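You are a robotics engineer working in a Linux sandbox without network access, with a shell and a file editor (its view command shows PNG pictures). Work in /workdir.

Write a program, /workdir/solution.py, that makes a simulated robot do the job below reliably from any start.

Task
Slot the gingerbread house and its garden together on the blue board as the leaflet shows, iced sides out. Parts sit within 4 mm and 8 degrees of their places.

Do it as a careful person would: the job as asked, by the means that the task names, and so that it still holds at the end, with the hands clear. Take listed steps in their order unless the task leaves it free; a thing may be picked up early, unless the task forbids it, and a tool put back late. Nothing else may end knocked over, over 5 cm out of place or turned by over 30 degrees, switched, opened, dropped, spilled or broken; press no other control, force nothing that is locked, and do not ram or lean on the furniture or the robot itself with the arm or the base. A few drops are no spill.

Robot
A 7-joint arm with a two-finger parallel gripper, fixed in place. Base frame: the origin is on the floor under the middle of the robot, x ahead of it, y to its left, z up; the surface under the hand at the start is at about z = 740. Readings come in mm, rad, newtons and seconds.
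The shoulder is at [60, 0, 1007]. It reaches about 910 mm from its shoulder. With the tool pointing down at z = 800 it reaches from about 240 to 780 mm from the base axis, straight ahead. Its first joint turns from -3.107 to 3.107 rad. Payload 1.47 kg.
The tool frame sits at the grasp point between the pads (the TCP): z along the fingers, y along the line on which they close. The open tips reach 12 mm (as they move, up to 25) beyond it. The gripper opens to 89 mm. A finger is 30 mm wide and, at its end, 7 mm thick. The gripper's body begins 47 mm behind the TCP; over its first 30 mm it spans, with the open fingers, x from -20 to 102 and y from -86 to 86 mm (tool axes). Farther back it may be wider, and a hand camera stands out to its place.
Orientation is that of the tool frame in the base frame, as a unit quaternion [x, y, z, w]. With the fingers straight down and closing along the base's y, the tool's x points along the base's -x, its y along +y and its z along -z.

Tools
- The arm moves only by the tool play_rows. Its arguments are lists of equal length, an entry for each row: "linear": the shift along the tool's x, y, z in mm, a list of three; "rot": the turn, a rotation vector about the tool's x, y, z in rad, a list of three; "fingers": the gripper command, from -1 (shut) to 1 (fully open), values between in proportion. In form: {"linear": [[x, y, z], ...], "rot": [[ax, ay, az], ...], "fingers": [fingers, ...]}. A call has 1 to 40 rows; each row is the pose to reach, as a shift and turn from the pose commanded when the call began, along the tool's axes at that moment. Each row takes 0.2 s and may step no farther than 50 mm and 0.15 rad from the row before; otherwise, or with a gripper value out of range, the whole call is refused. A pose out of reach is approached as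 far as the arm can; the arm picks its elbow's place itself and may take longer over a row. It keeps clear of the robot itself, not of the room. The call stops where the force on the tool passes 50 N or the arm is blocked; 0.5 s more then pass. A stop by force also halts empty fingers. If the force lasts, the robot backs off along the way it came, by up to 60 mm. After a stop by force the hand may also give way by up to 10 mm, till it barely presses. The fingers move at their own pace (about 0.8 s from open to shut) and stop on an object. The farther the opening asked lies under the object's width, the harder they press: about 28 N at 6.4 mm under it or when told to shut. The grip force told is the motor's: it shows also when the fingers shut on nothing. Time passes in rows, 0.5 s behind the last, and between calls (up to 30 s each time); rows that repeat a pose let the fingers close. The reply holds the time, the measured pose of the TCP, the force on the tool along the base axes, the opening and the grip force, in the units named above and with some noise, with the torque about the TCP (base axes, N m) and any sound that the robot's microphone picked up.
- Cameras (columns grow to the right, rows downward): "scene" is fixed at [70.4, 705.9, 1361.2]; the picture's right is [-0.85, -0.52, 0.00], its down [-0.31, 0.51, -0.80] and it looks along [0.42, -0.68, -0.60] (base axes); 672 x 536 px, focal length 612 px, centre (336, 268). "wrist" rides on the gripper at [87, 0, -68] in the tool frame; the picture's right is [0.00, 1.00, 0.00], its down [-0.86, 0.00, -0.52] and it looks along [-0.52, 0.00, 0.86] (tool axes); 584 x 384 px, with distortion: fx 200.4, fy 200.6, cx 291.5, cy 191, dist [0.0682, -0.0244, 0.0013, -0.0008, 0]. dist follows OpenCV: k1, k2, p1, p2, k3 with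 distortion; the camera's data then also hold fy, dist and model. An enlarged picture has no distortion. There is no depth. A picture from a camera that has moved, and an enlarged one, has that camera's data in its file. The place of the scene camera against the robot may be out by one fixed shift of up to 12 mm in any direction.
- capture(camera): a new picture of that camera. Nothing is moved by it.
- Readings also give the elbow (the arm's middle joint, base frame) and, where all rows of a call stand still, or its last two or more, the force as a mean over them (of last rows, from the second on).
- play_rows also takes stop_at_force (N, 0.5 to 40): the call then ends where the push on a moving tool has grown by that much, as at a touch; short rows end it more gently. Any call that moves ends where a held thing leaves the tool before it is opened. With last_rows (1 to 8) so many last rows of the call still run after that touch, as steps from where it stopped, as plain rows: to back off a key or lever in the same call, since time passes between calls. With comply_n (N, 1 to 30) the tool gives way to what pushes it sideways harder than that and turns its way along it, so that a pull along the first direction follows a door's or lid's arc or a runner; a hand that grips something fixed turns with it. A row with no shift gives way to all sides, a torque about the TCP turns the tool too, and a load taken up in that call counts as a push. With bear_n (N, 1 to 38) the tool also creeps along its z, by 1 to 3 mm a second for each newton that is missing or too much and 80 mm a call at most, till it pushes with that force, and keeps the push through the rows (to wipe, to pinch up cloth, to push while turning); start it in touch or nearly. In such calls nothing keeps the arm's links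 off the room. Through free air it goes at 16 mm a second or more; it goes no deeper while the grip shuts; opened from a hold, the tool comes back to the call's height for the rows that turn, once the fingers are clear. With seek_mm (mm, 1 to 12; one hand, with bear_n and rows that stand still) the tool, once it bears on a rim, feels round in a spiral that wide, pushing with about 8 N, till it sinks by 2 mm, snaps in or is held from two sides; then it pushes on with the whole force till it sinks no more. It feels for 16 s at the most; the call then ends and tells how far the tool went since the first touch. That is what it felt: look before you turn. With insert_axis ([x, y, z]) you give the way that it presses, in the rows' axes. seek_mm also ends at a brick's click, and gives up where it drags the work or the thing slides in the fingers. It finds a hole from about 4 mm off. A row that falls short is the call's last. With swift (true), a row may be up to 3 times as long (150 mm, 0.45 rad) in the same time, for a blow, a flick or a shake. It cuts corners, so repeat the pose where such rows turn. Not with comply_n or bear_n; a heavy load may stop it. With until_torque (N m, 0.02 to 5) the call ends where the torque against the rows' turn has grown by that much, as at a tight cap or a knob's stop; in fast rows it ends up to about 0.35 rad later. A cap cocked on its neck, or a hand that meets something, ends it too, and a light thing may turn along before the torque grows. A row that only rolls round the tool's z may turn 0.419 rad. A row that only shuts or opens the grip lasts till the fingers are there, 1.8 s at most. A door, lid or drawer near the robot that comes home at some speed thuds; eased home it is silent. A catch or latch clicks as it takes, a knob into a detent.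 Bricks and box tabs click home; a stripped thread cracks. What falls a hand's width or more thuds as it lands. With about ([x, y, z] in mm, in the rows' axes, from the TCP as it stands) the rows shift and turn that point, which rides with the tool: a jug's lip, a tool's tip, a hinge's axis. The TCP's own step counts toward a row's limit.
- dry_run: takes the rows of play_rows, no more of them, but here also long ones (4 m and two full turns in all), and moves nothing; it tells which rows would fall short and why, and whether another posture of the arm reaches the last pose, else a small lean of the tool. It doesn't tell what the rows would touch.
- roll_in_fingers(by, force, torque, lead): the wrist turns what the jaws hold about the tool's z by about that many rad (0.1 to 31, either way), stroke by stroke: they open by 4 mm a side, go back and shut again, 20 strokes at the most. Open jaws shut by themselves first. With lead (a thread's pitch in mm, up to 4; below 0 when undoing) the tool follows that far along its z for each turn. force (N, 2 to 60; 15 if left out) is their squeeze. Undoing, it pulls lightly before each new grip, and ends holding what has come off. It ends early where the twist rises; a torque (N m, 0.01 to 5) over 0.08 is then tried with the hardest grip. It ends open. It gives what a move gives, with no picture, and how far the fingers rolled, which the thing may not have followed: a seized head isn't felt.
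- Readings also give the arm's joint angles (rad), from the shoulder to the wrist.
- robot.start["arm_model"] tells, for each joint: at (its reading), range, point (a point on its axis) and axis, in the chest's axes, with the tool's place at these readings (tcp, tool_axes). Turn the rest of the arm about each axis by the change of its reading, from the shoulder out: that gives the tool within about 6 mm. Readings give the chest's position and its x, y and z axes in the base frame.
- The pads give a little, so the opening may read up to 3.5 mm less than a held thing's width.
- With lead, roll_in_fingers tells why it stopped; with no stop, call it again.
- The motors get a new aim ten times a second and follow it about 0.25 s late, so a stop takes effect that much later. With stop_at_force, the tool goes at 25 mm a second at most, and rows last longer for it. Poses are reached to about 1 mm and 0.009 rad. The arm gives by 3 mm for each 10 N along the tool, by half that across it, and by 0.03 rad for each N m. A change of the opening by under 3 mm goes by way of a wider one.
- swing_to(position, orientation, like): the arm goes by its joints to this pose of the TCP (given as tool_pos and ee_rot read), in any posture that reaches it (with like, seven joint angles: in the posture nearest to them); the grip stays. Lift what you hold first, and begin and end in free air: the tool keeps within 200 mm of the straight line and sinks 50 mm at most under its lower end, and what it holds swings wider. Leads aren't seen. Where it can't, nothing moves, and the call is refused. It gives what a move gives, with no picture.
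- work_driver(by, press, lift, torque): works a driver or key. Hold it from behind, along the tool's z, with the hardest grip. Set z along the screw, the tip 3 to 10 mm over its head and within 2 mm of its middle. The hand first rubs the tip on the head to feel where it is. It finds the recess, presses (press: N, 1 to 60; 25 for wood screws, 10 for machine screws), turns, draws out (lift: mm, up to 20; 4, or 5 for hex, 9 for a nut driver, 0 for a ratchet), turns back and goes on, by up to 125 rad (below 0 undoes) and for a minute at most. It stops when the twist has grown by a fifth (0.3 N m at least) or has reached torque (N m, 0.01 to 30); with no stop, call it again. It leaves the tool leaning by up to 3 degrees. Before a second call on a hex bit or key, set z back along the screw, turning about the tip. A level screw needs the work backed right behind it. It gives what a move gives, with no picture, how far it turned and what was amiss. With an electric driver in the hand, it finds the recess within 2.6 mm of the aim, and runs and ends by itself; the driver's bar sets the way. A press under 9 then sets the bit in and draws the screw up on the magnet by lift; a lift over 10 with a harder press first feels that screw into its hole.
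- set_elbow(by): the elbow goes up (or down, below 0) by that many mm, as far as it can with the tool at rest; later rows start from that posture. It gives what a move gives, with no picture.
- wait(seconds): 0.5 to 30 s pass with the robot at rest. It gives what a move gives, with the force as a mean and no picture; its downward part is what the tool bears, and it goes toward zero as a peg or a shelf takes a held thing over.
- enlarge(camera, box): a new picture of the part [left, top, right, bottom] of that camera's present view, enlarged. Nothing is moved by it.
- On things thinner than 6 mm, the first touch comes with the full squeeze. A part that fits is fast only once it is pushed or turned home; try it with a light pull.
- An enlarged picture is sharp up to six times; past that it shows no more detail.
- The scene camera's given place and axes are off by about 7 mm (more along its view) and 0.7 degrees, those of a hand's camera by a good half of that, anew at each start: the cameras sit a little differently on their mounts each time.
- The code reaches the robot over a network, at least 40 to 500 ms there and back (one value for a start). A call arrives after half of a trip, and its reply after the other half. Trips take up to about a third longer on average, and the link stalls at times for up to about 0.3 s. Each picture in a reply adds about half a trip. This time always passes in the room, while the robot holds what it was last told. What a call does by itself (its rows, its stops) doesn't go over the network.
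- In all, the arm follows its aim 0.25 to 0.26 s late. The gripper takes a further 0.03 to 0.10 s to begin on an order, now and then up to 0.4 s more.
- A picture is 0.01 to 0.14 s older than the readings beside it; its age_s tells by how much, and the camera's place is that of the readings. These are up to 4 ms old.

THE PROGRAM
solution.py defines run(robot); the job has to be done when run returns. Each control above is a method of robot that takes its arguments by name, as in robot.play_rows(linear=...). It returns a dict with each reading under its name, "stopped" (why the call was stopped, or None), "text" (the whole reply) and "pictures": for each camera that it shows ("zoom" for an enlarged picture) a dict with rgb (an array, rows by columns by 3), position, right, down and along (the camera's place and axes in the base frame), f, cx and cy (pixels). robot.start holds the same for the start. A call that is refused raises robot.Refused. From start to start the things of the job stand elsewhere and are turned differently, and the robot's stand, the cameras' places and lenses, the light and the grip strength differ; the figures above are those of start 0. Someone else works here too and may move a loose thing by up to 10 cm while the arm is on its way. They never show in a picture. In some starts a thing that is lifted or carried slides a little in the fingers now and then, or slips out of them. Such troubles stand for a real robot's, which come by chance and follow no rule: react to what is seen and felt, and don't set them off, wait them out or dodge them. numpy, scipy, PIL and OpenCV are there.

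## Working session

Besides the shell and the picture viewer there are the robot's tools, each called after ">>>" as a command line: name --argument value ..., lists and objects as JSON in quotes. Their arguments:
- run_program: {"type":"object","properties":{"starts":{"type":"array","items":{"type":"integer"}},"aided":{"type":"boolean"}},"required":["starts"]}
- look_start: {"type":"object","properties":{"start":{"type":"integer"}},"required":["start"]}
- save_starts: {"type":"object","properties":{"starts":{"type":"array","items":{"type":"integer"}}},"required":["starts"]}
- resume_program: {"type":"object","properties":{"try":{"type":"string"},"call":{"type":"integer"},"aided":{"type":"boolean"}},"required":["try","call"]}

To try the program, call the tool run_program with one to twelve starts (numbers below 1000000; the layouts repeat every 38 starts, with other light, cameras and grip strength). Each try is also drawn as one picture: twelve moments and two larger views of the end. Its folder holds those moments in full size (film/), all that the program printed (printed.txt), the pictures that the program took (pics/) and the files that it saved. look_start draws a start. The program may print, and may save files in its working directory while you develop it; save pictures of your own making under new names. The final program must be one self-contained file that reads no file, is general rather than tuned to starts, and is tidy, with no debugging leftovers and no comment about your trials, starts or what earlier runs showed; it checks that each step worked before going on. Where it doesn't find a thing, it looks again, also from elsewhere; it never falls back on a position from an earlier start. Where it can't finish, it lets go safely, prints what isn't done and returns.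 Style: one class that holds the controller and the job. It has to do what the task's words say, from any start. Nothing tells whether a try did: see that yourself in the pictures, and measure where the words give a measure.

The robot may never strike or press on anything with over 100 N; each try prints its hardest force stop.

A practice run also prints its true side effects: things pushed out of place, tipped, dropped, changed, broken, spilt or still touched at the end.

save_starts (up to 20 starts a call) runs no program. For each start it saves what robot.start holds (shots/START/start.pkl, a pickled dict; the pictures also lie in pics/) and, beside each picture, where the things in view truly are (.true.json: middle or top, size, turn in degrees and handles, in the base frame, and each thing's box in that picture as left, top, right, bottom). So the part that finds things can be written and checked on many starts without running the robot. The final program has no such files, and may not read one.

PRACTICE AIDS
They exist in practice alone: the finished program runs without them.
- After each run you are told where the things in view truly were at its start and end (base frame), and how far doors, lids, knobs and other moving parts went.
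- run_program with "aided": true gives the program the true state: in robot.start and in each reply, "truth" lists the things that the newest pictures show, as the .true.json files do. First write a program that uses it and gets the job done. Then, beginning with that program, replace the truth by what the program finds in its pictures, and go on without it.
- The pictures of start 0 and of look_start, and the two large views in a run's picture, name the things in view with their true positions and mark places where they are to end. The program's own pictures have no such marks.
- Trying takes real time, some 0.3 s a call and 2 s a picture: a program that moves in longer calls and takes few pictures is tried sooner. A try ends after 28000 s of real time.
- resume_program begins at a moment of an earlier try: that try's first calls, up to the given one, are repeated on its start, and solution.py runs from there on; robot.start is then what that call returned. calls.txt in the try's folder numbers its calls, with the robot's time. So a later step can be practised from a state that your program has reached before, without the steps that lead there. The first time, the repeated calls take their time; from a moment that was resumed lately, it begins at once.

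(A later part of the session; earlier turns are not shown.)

```bash
cd /workdir; cat src/c_kin.py src/d_hand.py src/e_vision.py
```

```text
# ---------------------------------------------------------------- the arm's kinematics

def forward(model, joints):
    """For n joint vectors: the tool's poses (n, 4, 4) and each joint's point and axis (n, 7, 3)."""
    joints = np.atleast_2d(joints)
    rotation, offset = np.tile(np.eye(3), (len(joints), 1, 1)), np.zeros((len(joints), 3))
    points, axes = [], []
    for k in range(7):
        points.append(rotation @ model.points[k] + offset)
        axes.append(rotation @ model.axes[k])
        angle = (joints[:, k] - model.at[k])[:, None, None]
        skew = np.cross(np.eye(3), model.axes[k])
        rotation = rotation @ (np.eye(3) + np.sin(angle) * skew + (1 - np.cos(angle)) * (skew @ skew))
        offset = points[-1] - rotation @ model.points[k]
    tools = np.tile(np.eye(4), (len(joints), 1, 1))
    tools[:, :3, :3], tools[:, :3, 3] = rotation @ model.tool[:3, :3], rotation @ model.tool[:3, 3] + offset
    return tools, np.stack(points, axis=1), np.stack(axes, axis=1)


def solve_joints(model, goals, joints, steps=40):
    """Joint vectors for n tool poses, near the given ones and off the joints' ends, and how far each falls short (mm)."""
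    joints, lever = np.array(joints, float), 300.0
    low, high = model.range.T
    for step in range(steps + 1):
        tools, points, axes = forward(model, joints)
        twist = Rotation.from_matrix(goals[:, :3, :3] @ tools[:, :3, :3].transpose(0, 2, 1)).as_rotvec()
        error = np.c_[(goals[:, :3, 3] - tools[:, :3, 3]) / lever, twist]
        if step == steps:
            return joints, np.linalg.norm(error, axis=1) * lever
        jacobian = np.concatenate([np.cross(axes, tools[:, None, :3, 3] - points) / lever, axes], axis=2)
        wish = 0.6 * (np.clip(joints, low + 0.45, high - 0.45) - joints)
        wish[:, [2, 4]] -= 0.08 * joints[:, [2, 4]]
        wish *= step < steps - 6
        rest = error - np.einsum("nk,nki->ni", wish, jacobian)
        gram = jacobian.transpose(0, 2, 1) @ jacobian + 1e-3 * np.eye(6)
        change = wish + (jacobian @ np.linalg.solve(gram, rest[..., None]))[..., 0]
        change /= np.maximum(1, np.abs(change).max(axis=1, keepdims=True) / 0.4)
        joints = np.clip(joints + change, low + 0.03, high - 0.03)


def arm_model(start):
    given, chest = start["arm_model"], pose(start["chest position"], np.array(start["chest axes"]).T)
    return SimpleNamespace(at=np.array(given["at"]), range=np.array(given["range"]),
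                           points=apply(chest, given["point"]), axes=unit(np.array(given["axis"]) @ chest[:3, :3].T),
                           tool=chest @ pose(given["tcp"], Rotation.from_matrix(np.array(given["tool_axes"]).T).as_matrix()))


def beyond_reach(model, tools):
    """By how many mm the arm is too short for tool poses (below 0: to spare)."""
    hub = tools[..., :3, 3] - 247 * tools[..., :3, 2] - model.points[1]
    along = (hub * tools[..., :3, 2]).sum(axis=-1)
    aside = np.sqrt(np.maximum((hub ** 2).sum(axis=-1) - along ** 2, 0))
    return np.hypot(along, aside - 76) - 649


def within_reach(model, tool, spare=14):
    """The tool pose, drawn toward the robot as far as it takes to reach it."""
    inward = np.r_[unit(model.points[1, :2] - tool[:2, 3]), 0]
    tools = np.tile(tool, (100, 1, 1))
    tools[:, :3, 3] += np.arange(100)[:, None] * 4 * inward
    return tools[(beyond_reach(model, tools) < -spare).argmax()]


def posture(model, tool, near=None):
    """The handiest joint angles for a tool pose, and their cost (infinite if there are none)."""
    bearing = np.arctan2(*(tool[:2, 3] - 150 * tool[:2, 2] - model.points[1, :2])[::-1])
    seeds = [(bearing + swivel, 0.2, -swivel, 1.8, 0, 1.2, roll) for swivel in (0, -0.6, 0.6) for roll in (-2.3, 0, 2.3)]
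    joints, short = solve_joints(model, np.tile(tool, (len(seeds), 1, 1)), seeds)
    margins = np.minimum(joints - model.range[:, 0], model.range[:, 1] - joints)
    costs = 0.4 * np.abs(joints[:, [2, 4]]).sum(axis=1) + 5 * np.maximum(0.35 - margins, 0).sum(axis=1)
    if near is not None:
        costs += 0.1 * np.abs(joints - near).sum(axis=1)
    costs[short > 1.5] = np.inf
    return joints[costs.argmin()], costs.min()


# ---------------------------------------------------------------- the hand

DOWN = turn("y", 180)       # the tool with its fingers down and its camera toward the robot
UP = np.array([0.0, 0.0, 1.0])
WIDEST = 89.0


def tip_depth(opening):
    """How far the fingertips reach beyond the TCP."""
    return np.sqrt(55 ** 2 - (opening / 2 - 8.5) ** 2) - 29.6


def hand_boxes(opening):
    """The hand as boxes (lowest and highest corner, tool frame). The first four are the fingers."""
    half, tip = opening / 2, tip_depth(opening)
    wide = 55 + 0.75 * half
    fingers = [((-16, half, tip - 40), (16, half + 7, tip)), ((-9, half, tip - 44), (9, half + 14, tip - 8))]
    links = [((-14, half + 7, -47), (14, half + 14 + (wide - half - 14) * k / 3, tip - 43 + (k - 1) * (1 - tip) / 3))
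             for k in (1, 2, 3)] + [((-14, 0, -75), (14, wide, -47))]
    boxes = [box for low, high in fingers + links
             for box in ((low, high), ((low[0], -high[1], low[2]), (high[0], -low[1], high[2])))]
    return np.array(boxes + [((-26, -51, -80), (26, 51, -47)), ((-38, -51, -160), (38, 51, -80)),
                             ((-58, -17, -122), (-33, 17, -82)), ((-48, -48, -290), (48, 48, -160)),
                             ((72, -28, -101), (110, 28, -62)), ((36, -15, -128), (84, 15, -90))], float)


def hand_mesh(opening, whole=False):
    """The whole hand, or as much of it as its own camera can see."""
    return join([block(*(low + high)[:2] / 2, *(high - low)[:2], low[2], high[2], BLACK)
                 for low, high in hand_boxes(opening)[:None if whole else -5]])


def box_corners(boxes):
    return np.concatenate([np.where(high, boxes[:, 1], boxes[:, 0]) for high in product((False, True), repeat=3)])


HAND_CORNERS = box_corners(hand_boxes(30))


def box_gaps(boxes, points):
    """For each box the least distance to any of some points, along the boxes' axes; 30 mm at the most."""
    points = points[((points > boxes.min(axis=(0, 1)) - 30) & (points < boxes.max(axis=(0, 1)) + 30)).all(axis=1)]
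    return np.maximum(boxes[:, None, 0] - points, points - boxes[:, None, 1]).max(axis=2).min(axis=1, initial=30)


def surface_points(mesh, spacing):
    """Points all over a mesh, closer together along its edges."""
    a, b, c = mesh.triangles.transpose(1, 0, 2)
    areas = np.linalg.norm(np.cross(b - a, c - a), axis=1) / 2
    chance = np.random.default_rng(0)
    faces = chance.choice(len(areas), int(areas.sum() / spacing ** 2), p=areas / areas.sum())
    inner = (mesh.triangles[faces] * chance.dirichlet((1, 1, 1), len(faces))[..., None]).sum(axis=1)
    rims = [np.linspace(p, q, int(2 * np.linalg.norm(q - p) / spacing) + 1, endpoint=False) for p, q in mesh.edges]
    points = np.concatenate([inner, *rims])
    return points[np.unique((2 * points / spacing).round(), axis=0, return_index=True)[1]]


def arm_mesh(model, joints):
    """The arm's links as thick rods. They run round the side of the shoulder, the elbow and the wrist."""
    _, (points,), (axes,) = forward(model, joints)
    bends = [points[k] - aside * axes[k] for k, aside in ((1, 0), (1, 95), (3, 95), (3, -10), (5, 60), (5, -10), (6, 0))]
    return join([moved(lathe([(30, -70), (70, -30), (70, length + 30), (30, length + 70)], BLACK, sides=8),
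                       pose(a, Rotation.align_vectors([b - a], [UP])[0].as_matrix()))
                 for a, b in zip(bends, bends[1:]) for length in [np.linalg.norm(b - a)]])


# ---------------------------------------------------------------- pictures

# For each colour: log(red / green), log(blue / green) and log(brightness), all taken against the table.
PALETTE = np.array([(0, 0, 0), (-0.33, 0.19, 0), (0, 0, 0.3), (0.14, -0.25, -0.1), (0.42, -0.45, -0.5),
                    (-0.44, -0.42, -0.5), (0.75, 0.08, -0.5), (0, 0, -1.2)], np.float32)
CHANNEL_WEIGHTS = np.array([1, 1, 0.35], np.float32)


def make_thing(kind, place, mesh=None, base=None):
    """Something on the table; base is the rack or board that it stands in."""
    return SimpleNamespace(kind=kind, pose=place, mesh=mesh or MESHES[kind], base=base, lost=False,
                           support=0.0, latest=0.0, merit=0.0)


def without(things, gone):
    return [thing for thing in things if all(thing is not other for other in gone)]


def extent(thing, margin):
    """The corners of a box round a thing."""
    box = [thing.mesh.edges.min(axis=(0, 1)) - margin, thing.mesh.edges.max(axis=(0, 1)) + margin]
    return apply(thing.pose, box_corners(np.array([box])))


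def world_mesh(things):
    return [moved(thing.mesh, thing.pose) for thing in things]


def camera_pose(picture):
    axes = np.array([picture["right"], picture["down"], picture["along"]]).T
    return pose(picture["position"], Rotation.from_matrix(axes).as_matrix())


def make_view(picture, mount, hand):
    """A picture with its camera. The mount's pose corrects the camera's given place; the hand is a mesh."""
    logs = np.log(picture["rgb"].astype(np.float32) + 10)
    image = np.dstack([logs[..., 0] - logs[..., 1], logs[..., 2] - logs[..., 1], logs.mean(axis=2)])
    lit = image[image[..., 2] > np.percentile(image[..., 2], 90) - 1][::7]
    for spread in (0.16, 0.08):
        grey = lit[np.linalg.norm(lit[:, :2], axis=1) < spread]
        cast_off = np.median(grey, axis=0) if len(grey) > 50 else 0
        image, lit = image - cast_off, lit - cast_off
    return SimpleNamespace(image=image, given=camera_pose(picture), mount=mount, hand=hand, focal=picture["f"],
                           centre=np.array([picture["cx"], picture["cy"]]) - 0.5, size=np.array(image.shape[1::-1]))


def camera(view):
    return view.given @ view.mount.pose


def project(view, points):
    """Pixels and depths of points."""
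    local = apply(inverse(camera(view)), points)
    return view.centre + view.focal * local[..., :2] / np.maximum(local[..., 2:], 1.0), local[..., 2]


def rays_through(view, pixels):
    """The camera's place, and rays of unit depth."""
    place = camera(view)
    return place[:3, 3], np.c_[(pixels - view.centre) / view.focal, np.ones(len(pixels))] @ place[:3, :3].T


def on_level(view, pixels, z):
    origin, rays = rays_through(view, np.atleast_2d(pixels))
    return origin + rays * (z - origin[2]) / np.minimum(rays[:, 2:], -1e-6)


def in_picture(view, pixels, margin=0):
    return ((pixels >= margin) & (pixels <= view.size - 1 - margin)).all(axis=-1)


def colour_map(view):
    """The nearest colour of the palette for each pixel; white counts as table."""
    smooth = cv2.GaussianBlur(view.image, (0, 0), 0.8)
    strengths = np.array([1, 0.8, 1, 0.9, 0.9, 0.8, 0.6], np.float32)[:, None]
    labels = np.linalg.norm(smooth[..., None, :2] - PALETTE[:BLACK, :2] * strengths, axis=-1).argmin(axis=-1)
    return np.where((labels == TABLE) & (smooth[..., 2] < -0.8), BLACK, labels)


def shadow_map(view, meshes):
    """The pixels inside the convex outlines of meshes."""
    mask = np.zeros(view.image.shape[:2], np.uint8)
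    for mesh in meshes:
        pixels, depth = project(view, mesh.edges.reshape(-1, 3))
        if (depth > 10).sum() > 2:
            cv2.fillConvexPoly(mask, cv2.convexHull(pixels[depth > 10].round().astype(np.int32)), 1)
    return cv2.dilate(mask, np.ones((5, 5), np.uint8)) > 0


def blobs(view, colours, known, z):
    """Patches of some colours outside the known meshes, as (spot, area in square mm) on the level z."""
    mask = np.isin(colour_map(view), colours) & ~shadow_map(view, known)
    mask = cv2.morphologyEx(mask.astype(np.uint8), cv2.MORPH_CLOSE, np.ones((5, 5), np.uint8))
    _, _, stats, middles = cv2.connectedComponentsWithStats(mask)
    spots = on_level(view, middles[1:], z)
    return list(zip(spots, stats[1:, cv2.CC_STAT_AREA] * (project(view, spots)[1] / view.focal) ** 2))


def pixel_grid(view, mesh, count):
    """About so many pixels, spread evenly over the box round a mesh, and their spacing."""
    corners = project(view, mesh.edges.reshape(-1, 3))[0]
    low, high = corners.min(axis=0), corners.max(axis=0)
    step = max(1.0, np.sqrt(np.prod(high - low) / count))
    return np.mgrid[low[0]:high[0]:step, low[1]:high[1]:step].reshape(2, -1).T, step


def match(view, mesh, rest, spot, radius):
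    """The likeliest poses of a mesh near a spot, judged by colour: its rest pose, turned about the vertical."""
    gains = np.full((8, 8), -1.0, np.float32)       # by expected and by seen colour
    gains[np.arange(8), np.arange(8)] = gains[WHITE, TABLE] = 1
    gains[BISCUIT, [WOOD, RED, TABLE]], gains[WOOD, BISCUIT], gains[:, BLACK] = (0.3, 0.3, -0.6), -0.2, 0
    labels = np.pad(colour_map(view), 1, constant_values=BLACK)
    middle, depth = project(view, spot)
    offsets = np.mgrid[-1:1:21j, -1:1:21j].reshape(2, -1).T * radius * view.focal / depth
    scores, poses = [], []
    for yaw in range(0, 360, 8):
        guess = moved(mesh, shift(*spot) @ turn("z", yaw) @ rest)
        pixels, step = pixel_grid(view, guess, 900)
        colours = cast(guess, *rays_through(view, pixels))[1]
        pixels, colours = pixels[colours != TABLE], colours[colours != TABLE]
        columns, rows = np.clip(pixels + offsets[:, None] + 1.5, 0, view.size + 1).astype(int).transpose(2, 0, 1)
        score = gains[colours, labels[rows, columns]].sum(axis=1) * step ** 2
        scores.append(score.max())
        poses.append(shift(*on_level(view, middle + offsets[score.argmax()], spot[2])[0]) @ turn("z", yaw) @ rest)
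    scores = np.array(scores)
    peaks = np.all([scores >= np.roll(scores, k) for k in range(-3, 4)], axis=0) & (scores > 0.6 * scores.max())
    return [poses[k] for k in np.argsort(-scores) if peaks[k]][:4]


# ---------------------------------------------------------------- fitting solids to the edges in pictures

def outline(view, mesh, scene):
    """Points on the edges of a mesh that show in a view of the scene, with the colours that meet there."""
    origin = camera(view)[:3, 3]
    facing = ((mesh.edges[:, :1] - origin) * mesh.flanks).sum(axis=2) < 0
    sharp = (mesh.flanks[:, 0] * mesh.flanks[:, 1]).sum(axis=1) < 0.6
    edges = mesh.edges[(facing[:, 0] != facing[:, 1]) | (facing.all(axis=1) & sharp)]
    ends, depth = project(view, edges)
    lengths = np.linalg.norm(ends[:, 1] - ends[:, 0], axis=1) * (depth > 15).all(axis=1)
    spacing = np.clip(np.minimum(lengths, 400).sum() / 700, 4, 20)
    counts = np.minimum(np.diff(np.r_[0, np.floor(np.cumsum(lengths) / spacing)]), 150).astype(int)
    edge = np.repeat(np.arange(len(edges)), counts)
    along = (np.arange(len(edge)) - np.repeat(np.cumsum(counts) - counts, counts) + 0.5) / counts[edge]
    points = edges[edge, 0] + along[:, None] * (edges[edge, 1] - edges[edge, 0])
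    pixels, depth = project(view, points)
    inside = in_picture(view, pixels, 4)
    points, pixels, depth = points[inside], pixels[inside], depth[inside]
    normals = unit(ends[edge[inside], 1] - ends[edge[inside], 0])[:, ::-1] * (-1, 1)
    hits = cast(scene, *rays_through(view, np.concatenate([pixels + k * normals for k in (0, -1.5, 1.5)])))
    (reach, _, _), (_, before, after), (_, face, next_face) = (np.split(field, 3) for field in hits)
    shows = ((reach > depth - 0.7) & (before != BLACK) & (after != BLACK)
             & ((before != after) | ((face * next_face).sum(axis=1) < 0.6)))
    return SimpleNamespace(points=points[shows], pixels=pixels[shows], depth=depth[shows], normals=normals[shows],
                           change=unit((PALETTE[after] - PALETTE[before]) * CHANNEL_WEIGHTS)[shows])


def seek_edges(view, line, reach):
    """For each point of an outline: the offset (pixels) of the best fitting edge within reach, and its strength."""
    steps = np.arange(-reach - 3, reach + 4)
    profiles = 0
    for aside in (-1.5, 0, 1.5):
        grid = (line.pixels + aside * line.normals[:, ::-1] * (1, -1))[:, None] + steps[:, None] * line.normals[:, None]
        profiles += cv2.remap(view.image, grid.astype(np.float32), None, cv2.INTER_LINEAR,
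                              borderMode=cv2.BORDER_REPLICATE) / 3
    slopes = gaussian_filter1d(profiles, 1.0, axis=1, order=1, mode="nearest") * CHANNEL_WEIGHTS
    response = np.where(line.change.any(axis=1)[:, None], (slopes * line.change[:, None]).sum(axis=2),
                        np.abs(slopes[..., 2]))
    left, middle, right = response[:, 2:-4], response[:, 3:-3], response[:, 4:-2]
    peaks = np.where((middle >= left) & (middle >= right), middle, 0)
    best = np.arange(len(peaks)), (peaks * np.exp(-0.6 * (steps[3:-3] / reach) ** 2)).argmax(axis=1)
    bend = np.minimum(left[best] - 2 * middle[best] + right[best], -1e-9)
    return steps[3:-3][best[1]] + np.clip(0.5 * (left[best] - right[best]) / bend, -1, 1), peaks[best]


def edge_equations(view, thing, scene, free, doubt):
    """How the misses (pixels) along a thing's outline change with the poses of the free things and mounts."""
    line = outline(view, moved(thing.mesh, thing.pose), scene)
    if len(line.points) < 4:
        return None
    reach = int(np.clip(doubt * view.focal / np.median(line.depth), 3, 60))
    offsets, strength = seek_edges(view, line, reach)
    gradient = np.c_[line.normals * view.focal, ((view.centre - line.pixels) * line.normals).sum(axis=1)]
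    gradient = gradient @ camera(view)[:3, :3].T / line.depth[:, None]
    jacobian = np.zeros((len(offsets), len(free), 6))
    for k, play in enumerate(free):
        if play.body is thing or play.body is view.mount:
            frame, sign = (thing.pose @ play.axes, 1) if play.body is thing else (camera(view), -1)
            jacobian[:, k] = sign * np.c_[gradient @ frame[:3, :3],
                                          np.cross(line.points - frame[:3, 3], gradient) @ frame[:3, :3]]
    telling = line.change.any(axis=1)
    strength = np.clip(strength / 0.02, 0, 1) * (strength > 0.006)
    return SimpleNamespace(view=view, thing=thing, jacobian=jacobian.reshape(len(offsets), -1), offsets=offsets,
                           strength=strength, weights=strength * np.where(telling, 1, 0.3), telling=telling, reach=reach)


def loose(body, spread, frame=None):
    """A thing or mount that may be off by the spread (mm, degrees) along and about a frame's axes, else the base's."""
    frame = shift(*body.pose[:3, 3]) if frame is None else frame
    return SimpleNamespace(body=body, axes=inverse(body.pose) @ frame, start=frame,
                           stiffness=1 / np.r_[spread[:3], np.radians(spread[3:])] ** 2)


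def fit(views, free, others, doubt):
    """Moves loose things and camera mounts until the things' outlines lie on the edges in the views.

    The other things only hide them, and doubt (mm) tells how far off an edge may lie at first. Each loose thing gets
    its support: the share of its outline that the pictures bear out, in all views and in the latest one.
    """
    things = [play.body for play in free if hasattr(play.body, "mesh")]
    fixed = world_mesh(without(others, things))
    stiffness = np.concatenate([play.stiffness for play in free])
    for doubt in [*np.geomspace(doubt, 1.0, 2 + int(np.log2(doubt) * 1.3)), 0.7]:
        meshes = fixed + world_mesh(things)
        scenes = [join(meshes + [view.hand]) for view in views]
        sets = [edge_equations(view, thing, scene, free, doubt) for view, scene in zip(views, scenes) for thing in things]
        sets = [equations for equations in sets if equations]
        if not sets:
            break
        jacobian, offsets, weights = (np.concatenate([getattr(equations, name) for equations in sets])
                                      for name in ("jacobian", "offsets", "weights"))
        reaches = np.concatenate([np.full(len(equations.offsets), equations.reach) for equations in sets])
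        strayed = np.concatenate([as_six(inverse(play.start) @ play.body.pose @ play.axes) for play in free])
        change = np.zeros(len(strayed))
        for k in range(8):
            scale = np.maximum(0.7, reaches / 3 * 0.8 ** k)
            trust = jacobian.T * (0.3 * weights / (scale ** 2 + (jacobian @ change - offsets) ** 2))
            change = np.linalg.solve(trust @ jacobian + np.diag(stiffness), trust @ offsets - stiffness * strayed)
        for play, step in zip(free, change.reshape(-1, 6)):
            play.body.pose = nudge(as_six(play.body.pose @ play.axes @ nudge(step) @ inverse(play.axes)))

    def support(chosen):
        hits = [((np.abs(equations.jacobian @ change - equations.offsets) < 0.5 + equations.reach / 3)
                 * equations.weights)[equations.telling] for equations in chosen]
        return sum(hit.sum() for hit in hits) / max(sum(map(len, hits)), 15)

    for thing in things:
        own = [equations for equations in sets if equations.thing is thing]
        thing.support, thing.latest = support(own), support([each for each in own if each.view is views[-1]])
        thing.merit = sum((each.strength * np.exp(-(each.jacobian @ change - each.offsets) ** 2) - 0.3).sum()
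                          for each in own)


def slide_fit(views, thing, others, direction, distances):
    """Moves a thing along a direction to where it best fits the views; a long way has to fit clearly better."""
    trials = [make_thing(thing.kind, shift(*direction * distance) @ thing.pose) for distance in distances]
    for trial in trials:
        fit(views, [loose(trial, (0.6, 0.6, 0.6, 0.4, 0.4, 0.4))], without(others, [thing]), 1)
    thing.pose = trials[np.argmax([trial.merit for trial in trials] - 0.4 * np.abs(distances))].pose
```

```bash
cd /workdir; cat src/f_find.py src/g_steps.py
```

```text
# ---------------------------------------------------------------- finding things

ON_TABLE = (30, 30, 3, 0.5, 0.5, 20)        # how far a thing that lies flat may be off its guessed pose
ANYHOW = (10, 10, 10, 15, 15, 15)
REACH = 980                                 # nothing farther from the robot counts


def is_part(thing):
    return thing.kind not in ("board", *SLOTS)


def grouped(base, riders):
    """One thing made of a base and what stands on it."""
    return make_thing(base.kind, base.pose, join([base.mesh] + [moved(rider.mesh, inverse(base.pose) @ rider.pose)
                                                                for rider in riders]))


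def rack_parts(rack):
    return [make_thing(kind, rack.pose @ shift(x, y), base=rack) for kind, x, y, _ in SLOTS.get(rack.kind, ())]


def unexplained(views, colours, known, z):
    """Patches of some colours that no known thing accounts for, as (view, spot, area)."""
    meshes = world_mesh(thing for thing in known if is_part(thing) or thing.mesh.colours[0] in colours)
    return [(view, spot, area) for view in views for spot, area in blobs(view, colours, meshes, z)
            if spot[0] > 100 and np.hypot(*spot[:2]) < REACH]


def rests(thing):
    """The ways in which a thing can lie on the table."""
    if thing.kind == "roof":
        return [np.eye(4), turn("y", 180 + 32), turn("x", 180 + 21)]
    return [turn("x", -90), turn("x", 90)] if is_part(thing) else [np.eye(4)]


def find_solid(views, thing, known, table):
    """The pose in which a thing like the given one lies on the table, or None."""
    colours = [BLUE] if BLUE in thing.mesh.colours else [WOOD, BISCUIT, GREEN, RED]
    best = SimpleNamespace(pose=None, support=0.5)
    for rest in rests(thing):
        corners = apply(rest, thing.mesh.edges[:, 0])
        lift, size = table - corners[:, 2].min(), np.ptp(corners[:, :2], axis=0)
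        middle = shift(*-(corners.min(axis=0) + corners.max(axis=0))[:2] / 2) @ rest
        patches = [(abs(np.log(area / size.prod())), view, spot)
                   for view, spot, area in unexplained(views, colours, known, lift) if area > 0.3 * size.prod()]
        tried = []
        for _, view, spot in sorted(patches, key=lambda patch: patch[0])[:8]:
            if sum(np.linalg.norm(spot - other) < 0.3 * size.max() for other in tried) > 1:
                continue
            tried.append(spot)
            for guess in match(view, thing.mesh, middle, spot, 0.3 * size.max()):
                trial = make_thing(thing.kind, guess, thing.mesh)
                fit(views, [loose(trial, ON_TABLE)], known, 0.06 * size.max() + 4)
                best = max(best, trial, key=lambda each: each.support)
            if best.support > 0.7:
                return best.pose
    return best.pose


def sample(view, image, points):
    """An image's values where points (n, m, 3) show in a view."""
    return cv2.remap(image, project(view, points)[0].astype(np.float32), None, cv2.INTER_LINEAR)


def fit_lollipop(views, spot, known, table):
    """The likeliest lollipop whose ball is near a spot."""
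    centres = np.mgrid[-24:25:2, -24:25:2, 0:25:3].reshape(3, 25, -1).transpose(1, 2, 0)
    centres = centres + (*spot[:2], table + BALL_RADIUS)
    redness = -0.002 * centres[..., 2]
    for view in views:
        red = (colour_map(view) == RED) & ~shadow_map(view, world_mesh(filter(is_part, known)))
        blur = 0.6 * BALL_RADIUS * view.focal / max(project(view, spot)[1], 50)
        redness += sample(view, cv2.GaussianBlur(red.astype(np.float32), (0, 0), blur), centres)
    ball = centres.reshape(-1, 3)[redness.argmax()]
    guesses = np.array([shift(*ball) @ turn("z", yaw) @ turn("x", tilt)
                        for yaw in range(0, 360, 4) for tilt in range(57, 114, 8)])
    ridge = 0
    for view in views:
        whiteness = cv2.GaussianBlur(view.image[..., 2] - 1.5 * np.linalg.norm(view.image[..., :2], axis=2), (0, 0), 1)
        sticks = ball - guesses[:, None, :3, 2] * np.arange(14, STICK_LENGTH - 2, 2)[:, None]
        aside = 4.5 * unit(np.cross(guesses[:, :3, 2], ball - camera(view)[:3, 3]))[:, None]
        middle, left, right = (sample(view, whiteness, sticks + k * aside) for k in (0, -1, 1))
        ridge += np.clip(middle - np.maximum(left, right), -0.05, 0.25).mean(axis=1)
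    trials = []
    for _ in range(3):
        trials.append(make_thing("lollipop", guesses[ridge.argmax()]))
        ridge[guesses[:, :3, 2] @ trials[-1].pose[:3, 2] > 0.9] = -1
        fit(views, [loose(trials[-1], ANYHOW)], known, 4)
    return max(trials, key=lambda trial: trial.support)


def find_lollipop(views, known, table):
    """The pose of a lollipop that isn't known yet, or None."""
    patches = [patch for patch in unexplained(views, [RED], known, table + BALL_RADIUS) if patch[2] > 60]
    trials = [fit_lollipop(views, spot, known, table) for _, spot, _ in sorted(patches, key=lambda patch: abs(patch[2] - 400))[:6]]
    return max([SimpleNamespace(pose=None, support=0.5), *trials], key=lambda each: each.support).pose


def icing_share(view, thing, others):
    """How much of the face that a plate turns to a view is white, and how many square mm of that face show."""
    mesh = moved(thing.mesh, thing.pose)
    pixels, step = pixel_grid(view, mesh, 9000)
    origin, rays = rays_through(view, pixels)
    depth, _, normals = cast(mesh, origin, rays)
    nearest = cast(join(world_mesh(without(others, [thing])) + [view.hand]), origin, rays)[0]
    face = (np.abs(normals @ thing.pose[:3, 1]) > 0.99) & (depth < nearest) & in_picture(view, pixels)
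    if not face.any():
        return 0.0, 0.0
    grain = step * np.median(depth[face]) / view.focal
    face = binary_erosion(face.reshape(len(np.unique(pixels[:, 0])), -1), iterations=int(1.5 / grain) + 1).ravel()
    seen = view.image[tuple(pixels[face].round().astype(int).T[::-1])]
    return (seen[:, 0] < 0.2).sum() / max(len(seen), 1), len(seen) * grain ** 2


def nearest_approach(first, second):
    """For pairs of rays (origin, directions): the points where they pass closest, and the gaps there."""
    (a, u), (b, v) = first, second
    across = np.cross(u, v)
    square = (across ** 2).sum(axis=1, keepdims=True) + 1e-12
    p = a + u * (np.cross(b - a, v) * across).sum(axis=1, keepdims=True) / square
    q = b + v * (np.cross(b - a, u) * across).sum(axis=1, keepdims=True) / square
    return (p + q) / 2, np.linalg.norm(p - q, axis=1)


def find_leaflet(views, table):
    """The leaflet on its stand as a slab, from printed marks that two views share; None if there are too few."""
    sift = cv2.SIFT_create(contrastThreshold=0.02)
    marks = [sift.detectAndCompute(cv2.normalize(view.image[..., 2], None, 0, 255, cv2.NORM_MINMAX, cv2.CV_8U), None)
             for view in views]
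    points = np.zeros((0, 3))
    for i, k in combinations(range(len(views)), 2):
        pairs = [(marks[i][0][best.queryIdx].pt, marks[k][0][best.trainIdx].pt)
                 for best, second in cv2.BFMatcher().knnMatch(marks[i][1], marks[k][1], k=2)
                 if best.distance < 0.85 * second.distance]
        pairs = np.array(pairs).reshape(-1, 2, 2)
        found, gaps = nearest_approach(rays_through(views[i], pairs[:, 0]), rays_through(views[k], pairs[:, 1]))
        points = np.r_[points, found[(gaps < 12) & (np.abs(found[:, 2] - table - 165) < 150)]]
    if len(points) < 12:
        return None
    corners = points[np.random.default_rng(0).integers(len(points), size=(2000, 3))]
    normals = unit(np.cross(corners[:, 1] - corners[:, 0], corners[:, 2] - corners[:, 0]))
    near = np.abs(((points - corners[:, :1]) * normals[:, None]).sum(axis=2)) < 7
    points = points[near[(near.sum(axis=1) * (np.abs(np.abs(normals[:, 2]) - 0.45) < 0.35)).argmax()]]
    if len(points) < 12:
        return None
    normal = np.linalg.svd(points - points.mean(axis=0))[2][2]
    normal *= np.sign(normal[2])
    across = unit(np.cross((0, 0, 1), normal))
    up = np.cross(normal, across)
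    foot = points.mean(axis=0) - up * (points[:, 2].mean() - table) / up[2]
    left, right = np.percentile((points - foot) @ across, (3, 97)) + (-50, 50)
    return make_thing("leaflet", pose(foot, np.c_[across, up, normal]),
                      block((left + right) / 2, 160, right - left, 330, -10, 2, WHITE))


# ---------------------------------------------------------------- the leaflet's steps, and how to hold each part

STEPS = [
    ("wall", shift(-70, 22) @ turn("z", -90)),
    ("wall", shift(10, 22) @ turn("z", 90)),
    ("gable", shift(-30, -18)),
    ("gable", shift(-30, 62) @ turn("z", 180)),
    ("door", shift(-30, -26.5)),
    ("ridge", shift(-30, 22, 80) @ turn("z", 90)),
    ("roof", shift(-30 - PEG[0], 22, PEG[1]) @ turn("y", -SLOPE)),
    ("roof", shift(-30 + PEG[0], 22, PEG[1]) @ turn("y", SLOPE)),
    ("short tree", shift(86, 35)),
    ("tall tree", shift(86, 35) @ turn("z", 90)),
    ("lollipop", shift(-66, -68, STICK_LENGTH)),
    ("lollipop", shift(6, -68, STICK_LENGTH)),
    ("fence", shift(76, -66)),
]

# width, opening: between the pads, holding it and clear of it. tips: height of the fingertips on the part.
# entry: height over its place at which it first meets something. home: the height from which it drops home by itself.
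# push: the most that it is pushed with. symmetry: the turn that leaves it the same. mate: what else it slots into.
Handling = namedtuple("Handling", "width opening tips entry home push symmetry mate")
HANDLING = {
    "wall": Handling(7, 21, 40, 12, 7, 10, 360, None),
    "gable": Handling(7, 21, 60, 68, 20, 10, 360, "wall"),
    "door": Handling(30, 38, 18.5, 12, 6, 6, 360, "gable"),
    "ridge": Handling(7, 21, 27, 20, 3.5, 10, 180, "gable"),
    "roof": Handling(21, 33, 10.5, 13.5, 3.5, 5, 180, "gable"),
    "short tree": Handling(7, 21, 25, 12, 7, 10, 180, None),
    "tall tree": Handling(7, 21, 64, 60, 20, 8, 180, "short tree"),
    "lollipop": Handling(2 * BALL_RADIUS, 33, 0, 16, 8, 4, 15, None),
    "fence": Handling(7, 21, 16, 12, 7, 10, 360, None),
}

# Where a plate is guided as it goes in: from what height, over what length, and with how much play.
GUIDES = {"wall": (0, 10, 1), "gable": (35, 33, 2), "ridge": (6, 11, 1.8), "short tree": (0, 10, 1),
          "tall tree": (31, 27, 1.8), "fence": (0, 10, 1)}


def pinch(tilt, pad_x, pad_z=25.0):
    """The tool pointing down, tilted about its closing line (camera up), with a point of its pads at the origin."""
    return turn("y", tilt) @ DOWN @ shift(-pad_x, 0, -pad_z)


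def grasps(thing):
    """The ways to grip a part as it stands: the tool's pose, the part's pose in the tool, the opening, the lift."""
    handling, at, found = HANDLING[thing.kind], thing.pose, []

    def add(tool, cost, seat=at, width=handling.width, opening=handling.opening, twin_cost=0.0):
        lift = 60 * (seat[:3, 2] if seat[2, 2] > 0.7 else UP)
        for each, extra in ((tool, 0.0), (tool @ turn("z", 180), twin_cost)):
            found.append(SimpleNamespace(tool=each, grip=inverse(each) @ seat, width=width, opening=opening,
                                         lift=lift, cost=cost + extra))

    if thing.kind == "lollipop":
        ball = shift(*at[:3, 3]) @ turn("z", np.degrees(np.arctan2(at[1, 2], at[0, 2])))
        seat = ball @ turn("y", np.degrees(np.arccos(min(at[2, 2], 1))))
        for skew, tilt in product(range(-180, 180, 30) if at[2, 2] > 0.7 else (0, -12, 12, -25, 25), range(-48, 57, 8)):
            add(ball @ turn("z", skew) @ pinch(tilt, -9.7 * np.sign(tilt), 18.7 - 2 * (tilt == 0)),
                abs(skew) / 25 * (at[2, 2] <= 0.7), seat)
        # Where the ball lies against something: by the stick, or with one finger higher than the other.
        for along, tilt in product((24, 31, 38), (0, -12, 12, -24, 24)):
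            stick = pose(apply(seat, (0, 0, -along)), ball[:3, :3])
            add(stick @ pinch(tilt, -10 * np.sign(tilt), 21.5 + abs(tilt) / 12), 4, seat, width=5, opening=12)
        for skew, roll in product((0, -12, 12, -25, 25), (-14, 14)):
            add(ball @ turn("z", skew) @ turn("x", roll) @ pinch(0, 0, 21.6), 6 + abs(skew) / 25, seat, opening=29)
    elif thing.kind == "roof":
        for yaw, (tilt, pad_x, rise) in product(range(0, 360, 15), ((0, 0, 0), (12, -8, 1.5), (24, -11.5, 1.7), (35, -12.5, 2))):
            add(at @ turn("z", yaw) @ shift(z=handling.tips + rise) @ pinch(tilt, pad_x), tilt / 30)
    elif thing.kind == "door":
        for tilt, rise in ((17, 0), (24, 2)):
            add(at @ shift(0, 3.5, handling.tips + rise) @ turn("z", 90) @ pinch(-tilt, -16), rise / 4, twin_cost=1.0)
    else:
        # A plate beyond the arm's upright reach is tipped toward it, within the play of its rails.
        for tip, tilt, rise in product((0, -4, 4, -8, 8, -11, 11, -13, 13), (0, -10, 10, -20, 20, -30, 30),
                                       (0, 5, 10) if thing.kind == "wall" else (0,)):
            seat = at @ shift(z=5) @ turn("x", tip) @ shift(z=-5)
            add(seat @ shift(-0.2 * tilt, 0, handling.tips + rise + 0.27 * abs(tilt)) @ pinch(tilt, 0),
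                abs(tilt) / 40 + rise / 10 + abs(tip) / 3, seat,
                opening=handling.opening + 2 * thing.mesh.edges[..., 2].max() * np.sin(np.radians(abs(tip))))
    return found


def seats(kind):
    """The poses, against its place, in which a part can be let go, each with a cost.

    Beyond the arm's upright reach a plate goes in tipped, as deep as the play lets it, and slides home by itself.
    """
    found = [(np.eye(4), 0.0)]
    if kind in GUIDES:
        start, length, play = GUIDES[kind]
        for tip in (-3, 3, -5, 5, -7, 7, -9, 9):
            depth = min(length, 0.9 * play / np.tan(np.radians(abs(tip))))
            pivot = start + depth / 2
            found.append((shift(z=pivot + length - depth) @ turn("x", tip) @ shift(z=-pivot), abs(tip)))
    return [(seat @ turn("z", yaw), cost) for seat, cost in found for yaw in range(0, 360, HANDLING[kind].symmetry)]


def entry_offsets(kind, seat):
    """From a part's seat to its entry, and on to where it hovers; the door hovers clear of the gable."""
    entry = HANDLING[kind].entry
    return [seat[:3, :3] @ stop for stop in ((0, 0, entry + 3), (0, -6 * (kind == "door"), entry + 14))]


def lean(tools):
    """Degrees between a tool's z and straight down."""
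    return np.degrees(np.arccos(np.clip(-tools[..., 2, 2], -1, 1)))


def turned_like(kind, place, model):
    """Of the poses that a part's symmetry makes the same as one pose, that which is turned most like another."""
    return min((place @ turn("z", yaw) for yaw in range(0, 360, HANDLING[kind].symmetry)),
               key=lambda each: gap_between(each, model)[1])


def misfit(thing, place):
    """How far (mm, degrees) a part is from a place, taken at its middle."""
    middle = shift(*(thing.mesh.edges.min(axis=(0, 1)) + thing.mesh.edges.max(axis=(0, 1))) / 2)
    distance, angle = gap_between(thing.pose @ middle, turned_like(thing.kind, place, thing.pose) @ middle)
    return distance, np.degrees(np.arccos(min(thing.pose[:3, 2] @ place[:3, 2], 1))) if thing.kind == "lollipop" else angle


def mate_drift(mate, place, goal):
    """How far a placed part is to the side of its place, up where it meets a part that goes to the goal."""
    actual = turned_like(mate.kind, mate.pose, place)
    meeting = (apply(inverse(place), goal[:3, 3])[0], 0, 0.9 * mate.mesh.edges[..., 2].max())
    return np.clip(apply(actual, meeting) - apply(place, meeting), -2, 2) * (1, 1, 0)
```

```bash
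cd /workdir; sed -n 1,330p src/h_job.py
```

```text
# ---------------------------------------------------------------- the job

TRAVEL_HEIGHT = 180         # of the hand's lowest point over the table: clear of the finished house
GENTLE = 3.6                # how far the fingers are told to shut past the width of the door, which is brittle
TRIES = 6                   # for each step

# How far (mm, degrees) something may be off since it was last seen.
STEADY = (0.7, 0.7, 0.2, 0.05, 0.05, 0.3)       # the board or a rack
STANDING = (4, 4, 1, 3, 3, 4)                   # a part in a rack or on the table
SEATED = (0.5, 0.5, 0.1, 0.5, 0.5, 0.5)         # a part in its place
LET_GO = (3, 3, 3, 4, 4, 4)                     # a part that was just put down

# Rounds of views over the whole table: the camera's radius and height, the tool's tilt, and the bearings.
SURVEYS = [(430, 440, 43, (36, 0, -36)), (560, 340, 38, (-45, -15, 15, 45)), (340, 360, 31, (50, 0, -50))]


class HouseBuilder:
    """Finds the kit with the cameras and slots it together. A step that doesn't work raises RuntimeError."""

    def __init__(self, robot):
        self.robot = robot
        self.model = arm_model(robot.start)
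        self.held = self.grip = None            # the part in the fingers and its pose in the tool's frame
        self.source = self.target = None        # where and how that part was taken, and where it is to go
        self.note(robot.start)
        self.opening = WIDEST
        self.lenses = [as_six(inverse(self.tool) @ camera_pose(robot.start["pictures"]["wrist"]))]
        self.mount, self.tripod = SimpleNamespace(pose=np.eye(4)), SimpleNamespace(pose=np.eye(4), trusted=True)
        self.table = 740.0
        self.board, self.things, self.ground, self.skins = None, [], [], {}
        self.placed = {}                        # by the number of the step

    # ------------------------------------------------------------ moving

    def note(self, reply, aim=None):
        """Takes in the readings after a move to an aim, and notices when the fingers have lost their part."""
        self.reply, self.joints = reply, np.array(reply["joint angles"])
        self.tool = pose(reply["tool_pos"], Rotation.from_quat(reply["ee_rot"]).as_matrix())
        self.aim = self.tool if aim is None or reply["stopped"] else aim
        if self.held and (reply["gripper_force"] < 2 or reply["grip_width"] < self.source.width / 2):
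            thing, self.held, self.grip = self.held, None, None
            end = min(self.source, self.target, key=lambda each: np.linalg.norm((each.goal - self.tool)[:2, 3]))
            thing.pose, thing.base, thing.lost = end.goal, end.base, True
            raise RuntimeError(f"the {thing.kind} slipped out of the fingers")

    def follow(self, poses, step=30.0, **options):
        """Takes the tool straight from pose to pose, in rows of the given lengths. Tells whether it got there."""
        rows = [self.aim]
        for goal, length in zip(poses, np.broadcast_to(step, len(poses))):
            start, six = rows[-1], as_six(inverse(rows[-1]) @ goal)
            count = max(1, int(np.ceil(max(np.linalg.norm(six[:3]) / length, np.linalg.norm(six[3:]) / 0.1))))
            rows += [start @ nudge(six * (k + 1) / count) for k in range(count)]
        for first in range(1, len(rows), 40):
            sixes = np.array([as_six(inverse(self.aim) @ row) for row in rows[first:first + 40]])
            self.note(self.robot.play_rows(linear=sixes[:, :3].tolist(), rot=sixes[:, 3:].tolist(),
                                           fingers=[2 * self.opening / WIDEST - 1] * len(sixes), **options),
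                      self.aim @ nudge(sixes[-1]))
            if self.reply["stopped"]:
                return False
        return True

    def glide(self, poses, step=30.0):
        """The same through free air, where nothing should stop it."""
        if not self.follow(poses, step):
            raise RuntimeError(f"a move was stopped: {self.reply['stopped']}")

    def set_fingers(self, opening):
        if opening != self.opening:
            self.opening = opening
            self.follow([self.aim] * 2)

    def swing(self, tool, joints, splits=3):
        """Takes the tool to a pose by the joints, in two halves over a higher point if the straight way isn't free."""
        way = forward(self.model, np.linspace(self.joints, joints, 25))[0]
        spots = way[:, :3, 3]
        astray = np.linalg.norm(np.cross(spots - spots[0], unit(spots[-1] - spots[0])), axis=1).max()
        heights = [self.lowest(each, self.held, self.grip) for each in way]
        if splits and (astray > 150 or min(heights) < min(heights[0], heights[-1]) - 20
                       or self.clearance(way[2:-2], self.opening, self.held, self.grip) < 10):
            middle = (self.joints + joints) / 2 - (0, 0.04 * splits, 0, 0, 0, 0, 0)
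            self.swing(forward(self.model, middle)[0][0], middle, splits - 1)
            return self.swing(tool, joints, splits - 1)
        try:
            self.note(self.robot.swing_to(position=tool[:3, 3].tolist(), like=joints.tolist(),
                                          orientation=Rotation.from_matrix(tool[:3, :3]).as_quat().tolist()), tool)
        except self.robot.Refused:
            self.follow([*way[2:-2:2], tool])
        distance, angle = gap_between(self.tool, tool)
        if distance > 15 or angle > 5:
            self.aim = self.tool
            raise RuntimeError("the arm didn't get to where it should")

    def come_down(self, hover):
        """Goes down from travelling height to where the hand hovers."""
        self.glide(self.rise(hover, self.held, self.grip)[::-1] + [hover])

    def withdraw(self, *first):
        """Raises the hand and what it holds to travelling height, by way of some poses."""
        poses = [*first, *self.rise(first[-1] if first else self.aim, self.held, self.grip)]
        if poses:
            self.glide(poses, [12] * len(first) + [35] * (len(poses) - len(first)))

    # ------------------------------------------------------------ planning

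    def skin(self, thing):
        """Points all over a thing as it stands."""
        if thing.kind not in self.skins:
            self.skins[thing.kind] = surface_points(thing.mesh, 12 if thing.kind == "leaflet" else 6)
        return apply(thing.pose, self.skins[thing.kind])

    def obstacles(self, but):
        return np.concatenate([np.zeros((0, 3))] + [self.skin(thing) for thing in without(self.things, [but])])

    @staticmethod
    def lowest(tool, load=None, grip=None):
        """The height of the lowest point of the hand and its load."""
        points = HAND_CORNERS if load is None else np.r_[HAND_CORNERS, apply(grip, load.mesh.edges[:, 0])]
        return (points @ tool[2, :3]).min() + tool[2, 3]

    def rise(self, tool, load=None, grip=None):
        """The way from a tool pose up to travelling height."""
        height = self.table + TRAVEL_HEIGHT - self.lowest(tool, load, grip)
        return [within_reach(self.model, shift(z=z) @ tool)
                for z in np.linspace(0, height, int(np.ceil(height / 25)) + 1)[1:]] if height > 3 else []

    def clearance(self, tools, opening, load=None, grip=None):
        """The least gap between the hand and its load at some poses and all else. Gaps at the fingers count fourfold.

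        Low down, the hand also keeps off the robot's foot and from going far to the side of the outermost things.
        """
        points, spots = self.obstacles(load), np.array(tools)[:, :3, 3]
        points = points[((points > spots.min(axis=0) - 260) & (points < spots.max(axis=0) + 260)).all(axis=1)]
        sides = [spot[1] for spot in self.ground] + [-350, 350]
        boxes = hand_boxes(opening)
        weights, corners, least = np.where(np.arange(len(boxes)) < 4, 4, 1), box_corners(boxes), np.inf
        for tool in tools:
            placed = apply(tool, corners)
            gaps = np.minimum(box_gaps(boxes, apply(inverse(tool), points)),
                              placed[:, 2].reshape(8, -1).min(axis=0) - self.table)
            least = min(least, (gaps * weights).min(),
                        np.linalg.norm(placed[:, :2] - self.model.points[1, :2], axis=1).min() - 110)
            if placed[:, 2].min() < self.table + 150:
                least = min(least, placed[:, 1].min() - min(sides) + 110, max(sides) + 110 - placed[:, 1].max())
            if load:
                box = np.array([[load.mesh.edges.min(axis=(0, 1)), load.mesh.edges.max(axis=(0, 1))]])
                least = min(least, box_gaps(box, apply(inverse(tool @ grip), points))[0])
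            if least < 0:
                break
        return least

    def approach(self, thing, standing, grip, contact, offsets, opening):
        """The way between travelling height and a tool pose at which a part is gripped or let go, with its cost.

        The offsets (in the base frame) are the corners of the first stretch; the last of them is where the hand hovers.
        """
        corners = [contact] + [shift(*offset) @ contact for offset in offsets]
        near = [shift(*(k * (b - a)[:3, 3] / 4)) @ a for a, b in zip(corners, corners[1:]) for k in range(4)]
        way = SimpleNamespace(cost=np.inf, hover=corners[-1])
        actual, thing.pose = thing.pose, standing
        gap = self.clearance(near, opening)
        if gap > 3:
            rise = self.rise(way.hover, thing, grip)
            way.top = (corners + rise)[-1]
            gap = min(gap, self.clearance([way.hover] + rise, opening),
                      self.clearance(rise[1:] + [way.top], opening, thing, grip) + 3)
        thing.pose = actual
        if gap > 3:
            joints, cost = posture(self.model, contact)
            above, short = solve_joints(self.model, np.array([way.hover, way.top]), [joints, joints])
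            if short.max() < 1.5:
                way.cost, way.joints = cost + 0.5 * max(0, 10 - gap), above[1]
        return way

    def plan(self, thing, base, goals):
        """The best way to take a part to one of some goals (pose, cost, offsets) on the board or, with no base, on the
        table; None if there is none."""
        def rough_cost(tool, offset):
            spare = -beyond_reach(self.model, np.array([tool, shift(*offset) @ tool])).max()
            return (lean(tool) / 35) ** 2 + max(0, 25 - spare) / 15 if spare > 5 and lean(tool) < 60 else np.inf

        pairs = []
        for index, grasp in enumerate(grasps(thing)):
            cost = grasp.cost + rough_cost(grasp.tool, grasp.lift)
            stick_shows = thing.kind != "lollipop" or grasp.grip[0, 2] < -0.3
            pairs += [(cost + extra + rough_cost(goal @ inverse(grasp.grip), offsets[-1]), index, grasp, goal, offsets)
                      for goal, extra, offsets in goals if cost < np.inf and (stick_shows or goal[2, 2] < 0.7)]
        picks, best = {}, SimpleNamespace(cost=np.inf)
        for cost, index, grasp, goal, offsets in sorted(pairs, key=lambda pair: pair[0]):
            if cost >= best.cost - 1:
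                break
            if index not in picks:
                picks[index] = self.approach(thing, thing.pose, grasp.grip, grasp.tool, [grasp.lift], grasp.opening)
            cost += picks[index].cost
            if cost < best.cost - 1:
                put = self.approach(thing, goal, grasp.grip, goal @ inverse(grasp.grip), offsets,
                                    min(grasp.opening, HANDLING[thing.kind].opening))
                if cost + put.cost < best.cost:
                    best = SimpleNamespace(cost=cost + put.cost, index=index, grasp=grasp, base=base, goal=goal,
                                           pick=picks[index], put=put)
        return best if best.cost < np.inf else None

    def plan_step(self, thing, place):
        """The best way to take a part straight to its place on the board."""
        goals = [(self.board.pose @ place @ seat, cost) for seat, cost in seats(thing.kind)]
        return self.plan(thing, self.board, [(goal, cost, entry_offsets(thing.kind, goal)) for goal, cost in goals])

    def free_spots(self, thing):
        """Spots of bare table among the kit that are easy to reach, the roomiest first."""
        spots = np.mgrid[300:720:15, -500:501:15].reshape(2, -1).T
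        outline_of_kit = cv2.convexHull(np.array(self.ground, np.float32))
        spots = spots[[cv2.pointPolygonTest(outline_of_kit, spot.tolist(), True) > 20 for spot in spots]]
        room = cKDTree(self.obstacles(thing)[:, :2]).query(spots)[0]
        merit = np.minimum(room, 100) - np.abs(np.linalg.norm(spots - self.model.points[1, :2], axis=1) - 450) / 6
        chosen = []
        for k in np.argsort(-merit):
            if room[k] > 40 and all(np.linalg.norm(spots[k] - other) > 80 for other in chosen):
                chosen.append(spots[k])
        return chosen[:5]

    def plan_stopover(self, thing, place):
        """The best way to lay a part down somewhere from where it can be taken to its place."""
        rest = shift(z=BALL_RADIUS) @ turn("y", -81) @ turn("z", 180) if thing.kind == "lollipop" else np.eye(4)
        lying, others = thing.pose, cKDTree(self.obstacles(thing))
        for spot, yaw in product(self.free_spots(thing), (0, -45, 45, -90, 90)):
            stop = shift(*spot, self.table + 1) @ turn("z", np.degrees(np.arctan2(spot[1], spot[0])) + yaw) @ rest
            thing.pose = stop
            onward = others.query(self.skin(thing))[0].min() > 15 and self.plan_step(thing, place)
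            thing.pose = lying
            first = onward and self.plan(thing, None, [(stop, 0, [4 * UP, 25 * UP])])
            if first:
                return first
        return None

    # ------------------------------------------------------------ looking

    def lens(self):
        """The camera's given pose in the tool's frame."""
        return nudge(np.mean(self.lenses, axis=0))

    def enlarged(self, name, place, points):
        """A picture from a camera at some place, enlarged round some points."""
        full = self.robot.start["pictures"][name]
        size = np.array(full["rgb"].shape[1::-1])
        middle = half = size / 2
        if points is not None:
            local = apply(inverse(place), points)
            pixels = np.clip((full["cx"], full["cy"]) + full["f"] * local[:, :2] / np.maximum(local[:, 2:], 20), 0, size)
            half = size * np.clip((np.ptp(pixels, axis=0) / size).max() * 0.55, 0.09, 0.5)
            middle = np.clip((pixels.min(axis=0) + pixels.max(axis=0)) / 2, half, size - half)
        box = np.r_[middle - half, middle + half].round().astype(int).tolist()
        return self.robot.enlarge(camera=name, box=box)["pictures"]["zoom"]

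    def picture(self, points=None):
        """A view from the hand's camera."""
        self.note(self.robot.wait(seconds=0.5), self.aim)
        picture = self.enlarged("wrist", self.tool @ self.lens() @ self.mount.pose, points)
        self.lenses.append(as_six(inverse(self.tool) @ camera_pose(picture)))
        tool = camera_pose(picture) @ inverse(self.lens())
        view = make_view(picture, self.mount, moved(hand_mesh(self.reply["grip_width"]), tool))
        view.tool = tool
        return view

    def side_views(self, points=None):
        """A view from the room's camera, or none if that camera's place isn't known well."""
        if not self.tripod.trusted:
            return []
        picture = self.enlarged("scene", camera_pose(self.robot.start["pictures"]["scene"]) @ self.tripod.pose, points)
        hand = moved(hand_mesh(self.reply["grip_width"], whole=True), self.tool)
        return [make_view(picture, self.tripod, join([hand, arm_mesh(self.model, self.joints)]))]

    def look(self, points, toward, distance=240):
        """A view of some points from travelling height, as nearly from the given direction as the arm allows."""
        target = (points.min(axis=0) + points.max(axis=0)) / 2
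        homeward = unit(np.r_[self.model.points[1, :2] - target[:2], 0])
        options = []
        for blend, roll in product((0, 0.3, 0.6, 1.0, 1.5), range(0, 360, 20)):
            along = -unit(unit(toward) + blend * (homeward + 0.5 * UP))
            right = unit(np.cross(along, (1, 0, 0)))
            tool = pose(target - distance * along, np.c_[right, np.cross(along, right), along])
            tool = tool @ turn("z", roll) @ inverse(self.lens())
            tool = shift(*along / along[2] * max(0, self.table + TRAVEL_HEIGHT - self.lowest(tool))) @ tool
            if beyond_reach(self.model, tool) < -15 and lean(tool) < 65:
                options.append((4 * blend + (lean(tool) / 30) ** 2, tool))
        best = (np.inf, None, None)
        for cost, tool in sorted(options, key=lambda option: option[0]):
            if cost < best[0] - 1 and self.clearance([tool], WIDEST) > 15:
                joints, more = posture(self.model, tool, self.joints)
                best = min(best, (cost + more, tool, joints), key=lambda option: option[0])
        if best[1] is None:
            raise RuntimeError("there is no pose to look from")
        self.set_fingers(WIDEST)
        self.swing(*best[1:])
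        return self.picture(points)

    def survey(self, radius, height, tilt, bearings):
        """Yields views of the whole table, one after the other."""
        self.set_fingers(WIDEST)
        for bearing in sorted(bearings, reverse=self.tool[1, 3] > 0):
            spot = shift(*self.model.points[1, :2]) @ turn("z", bearing) @ shift(radius, 0, self.table + height)
            tool = spot @ turn("z", 180) @ turn("y", tilt) @ DOWN @ shift(*-self.lens()[:3, 3])
            tool = within_reach(self.model, tool)
            self.swing(tool, posture(self.model, tool, self.joints)[0])
            yield self.picture()

    def riders(self, base):
        return [thing for thing in self.things if thing.base is base]

    def carry_along(self, base, before, but=()):
        """Moves what stands in the board or a rack as that has moved."""
        for rider in without(self.riders(base), but):
            rider.pose = base.pose @ inverse(before) @ rider.pose

    def measure(self, views, base, parts, doubt):
        """Fits some loose parts to the views, and with them the board or rack, whose other parts go along."""
        free = list(parts)
        if any(view.mount is self.tripod for view in views):
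            free.append(loose(self.tripod, (0.5, 0.5, 0.5, 0.03, 0.03, 0.03)))
        if base is None:
            return fit(views, free, self.things, doubt)
        before = base.pose
        fit(views, [loose(base, STEADY)] + free, self.things, doubt)
        self.carry_along(base, before, [play.body for play in parts])

    @staticmethod
    def expect(thing, support):
        """Makes sure that the latest view bore a thing out."""
        thing.lost = thing.latest < support
        if thing.lost:
```

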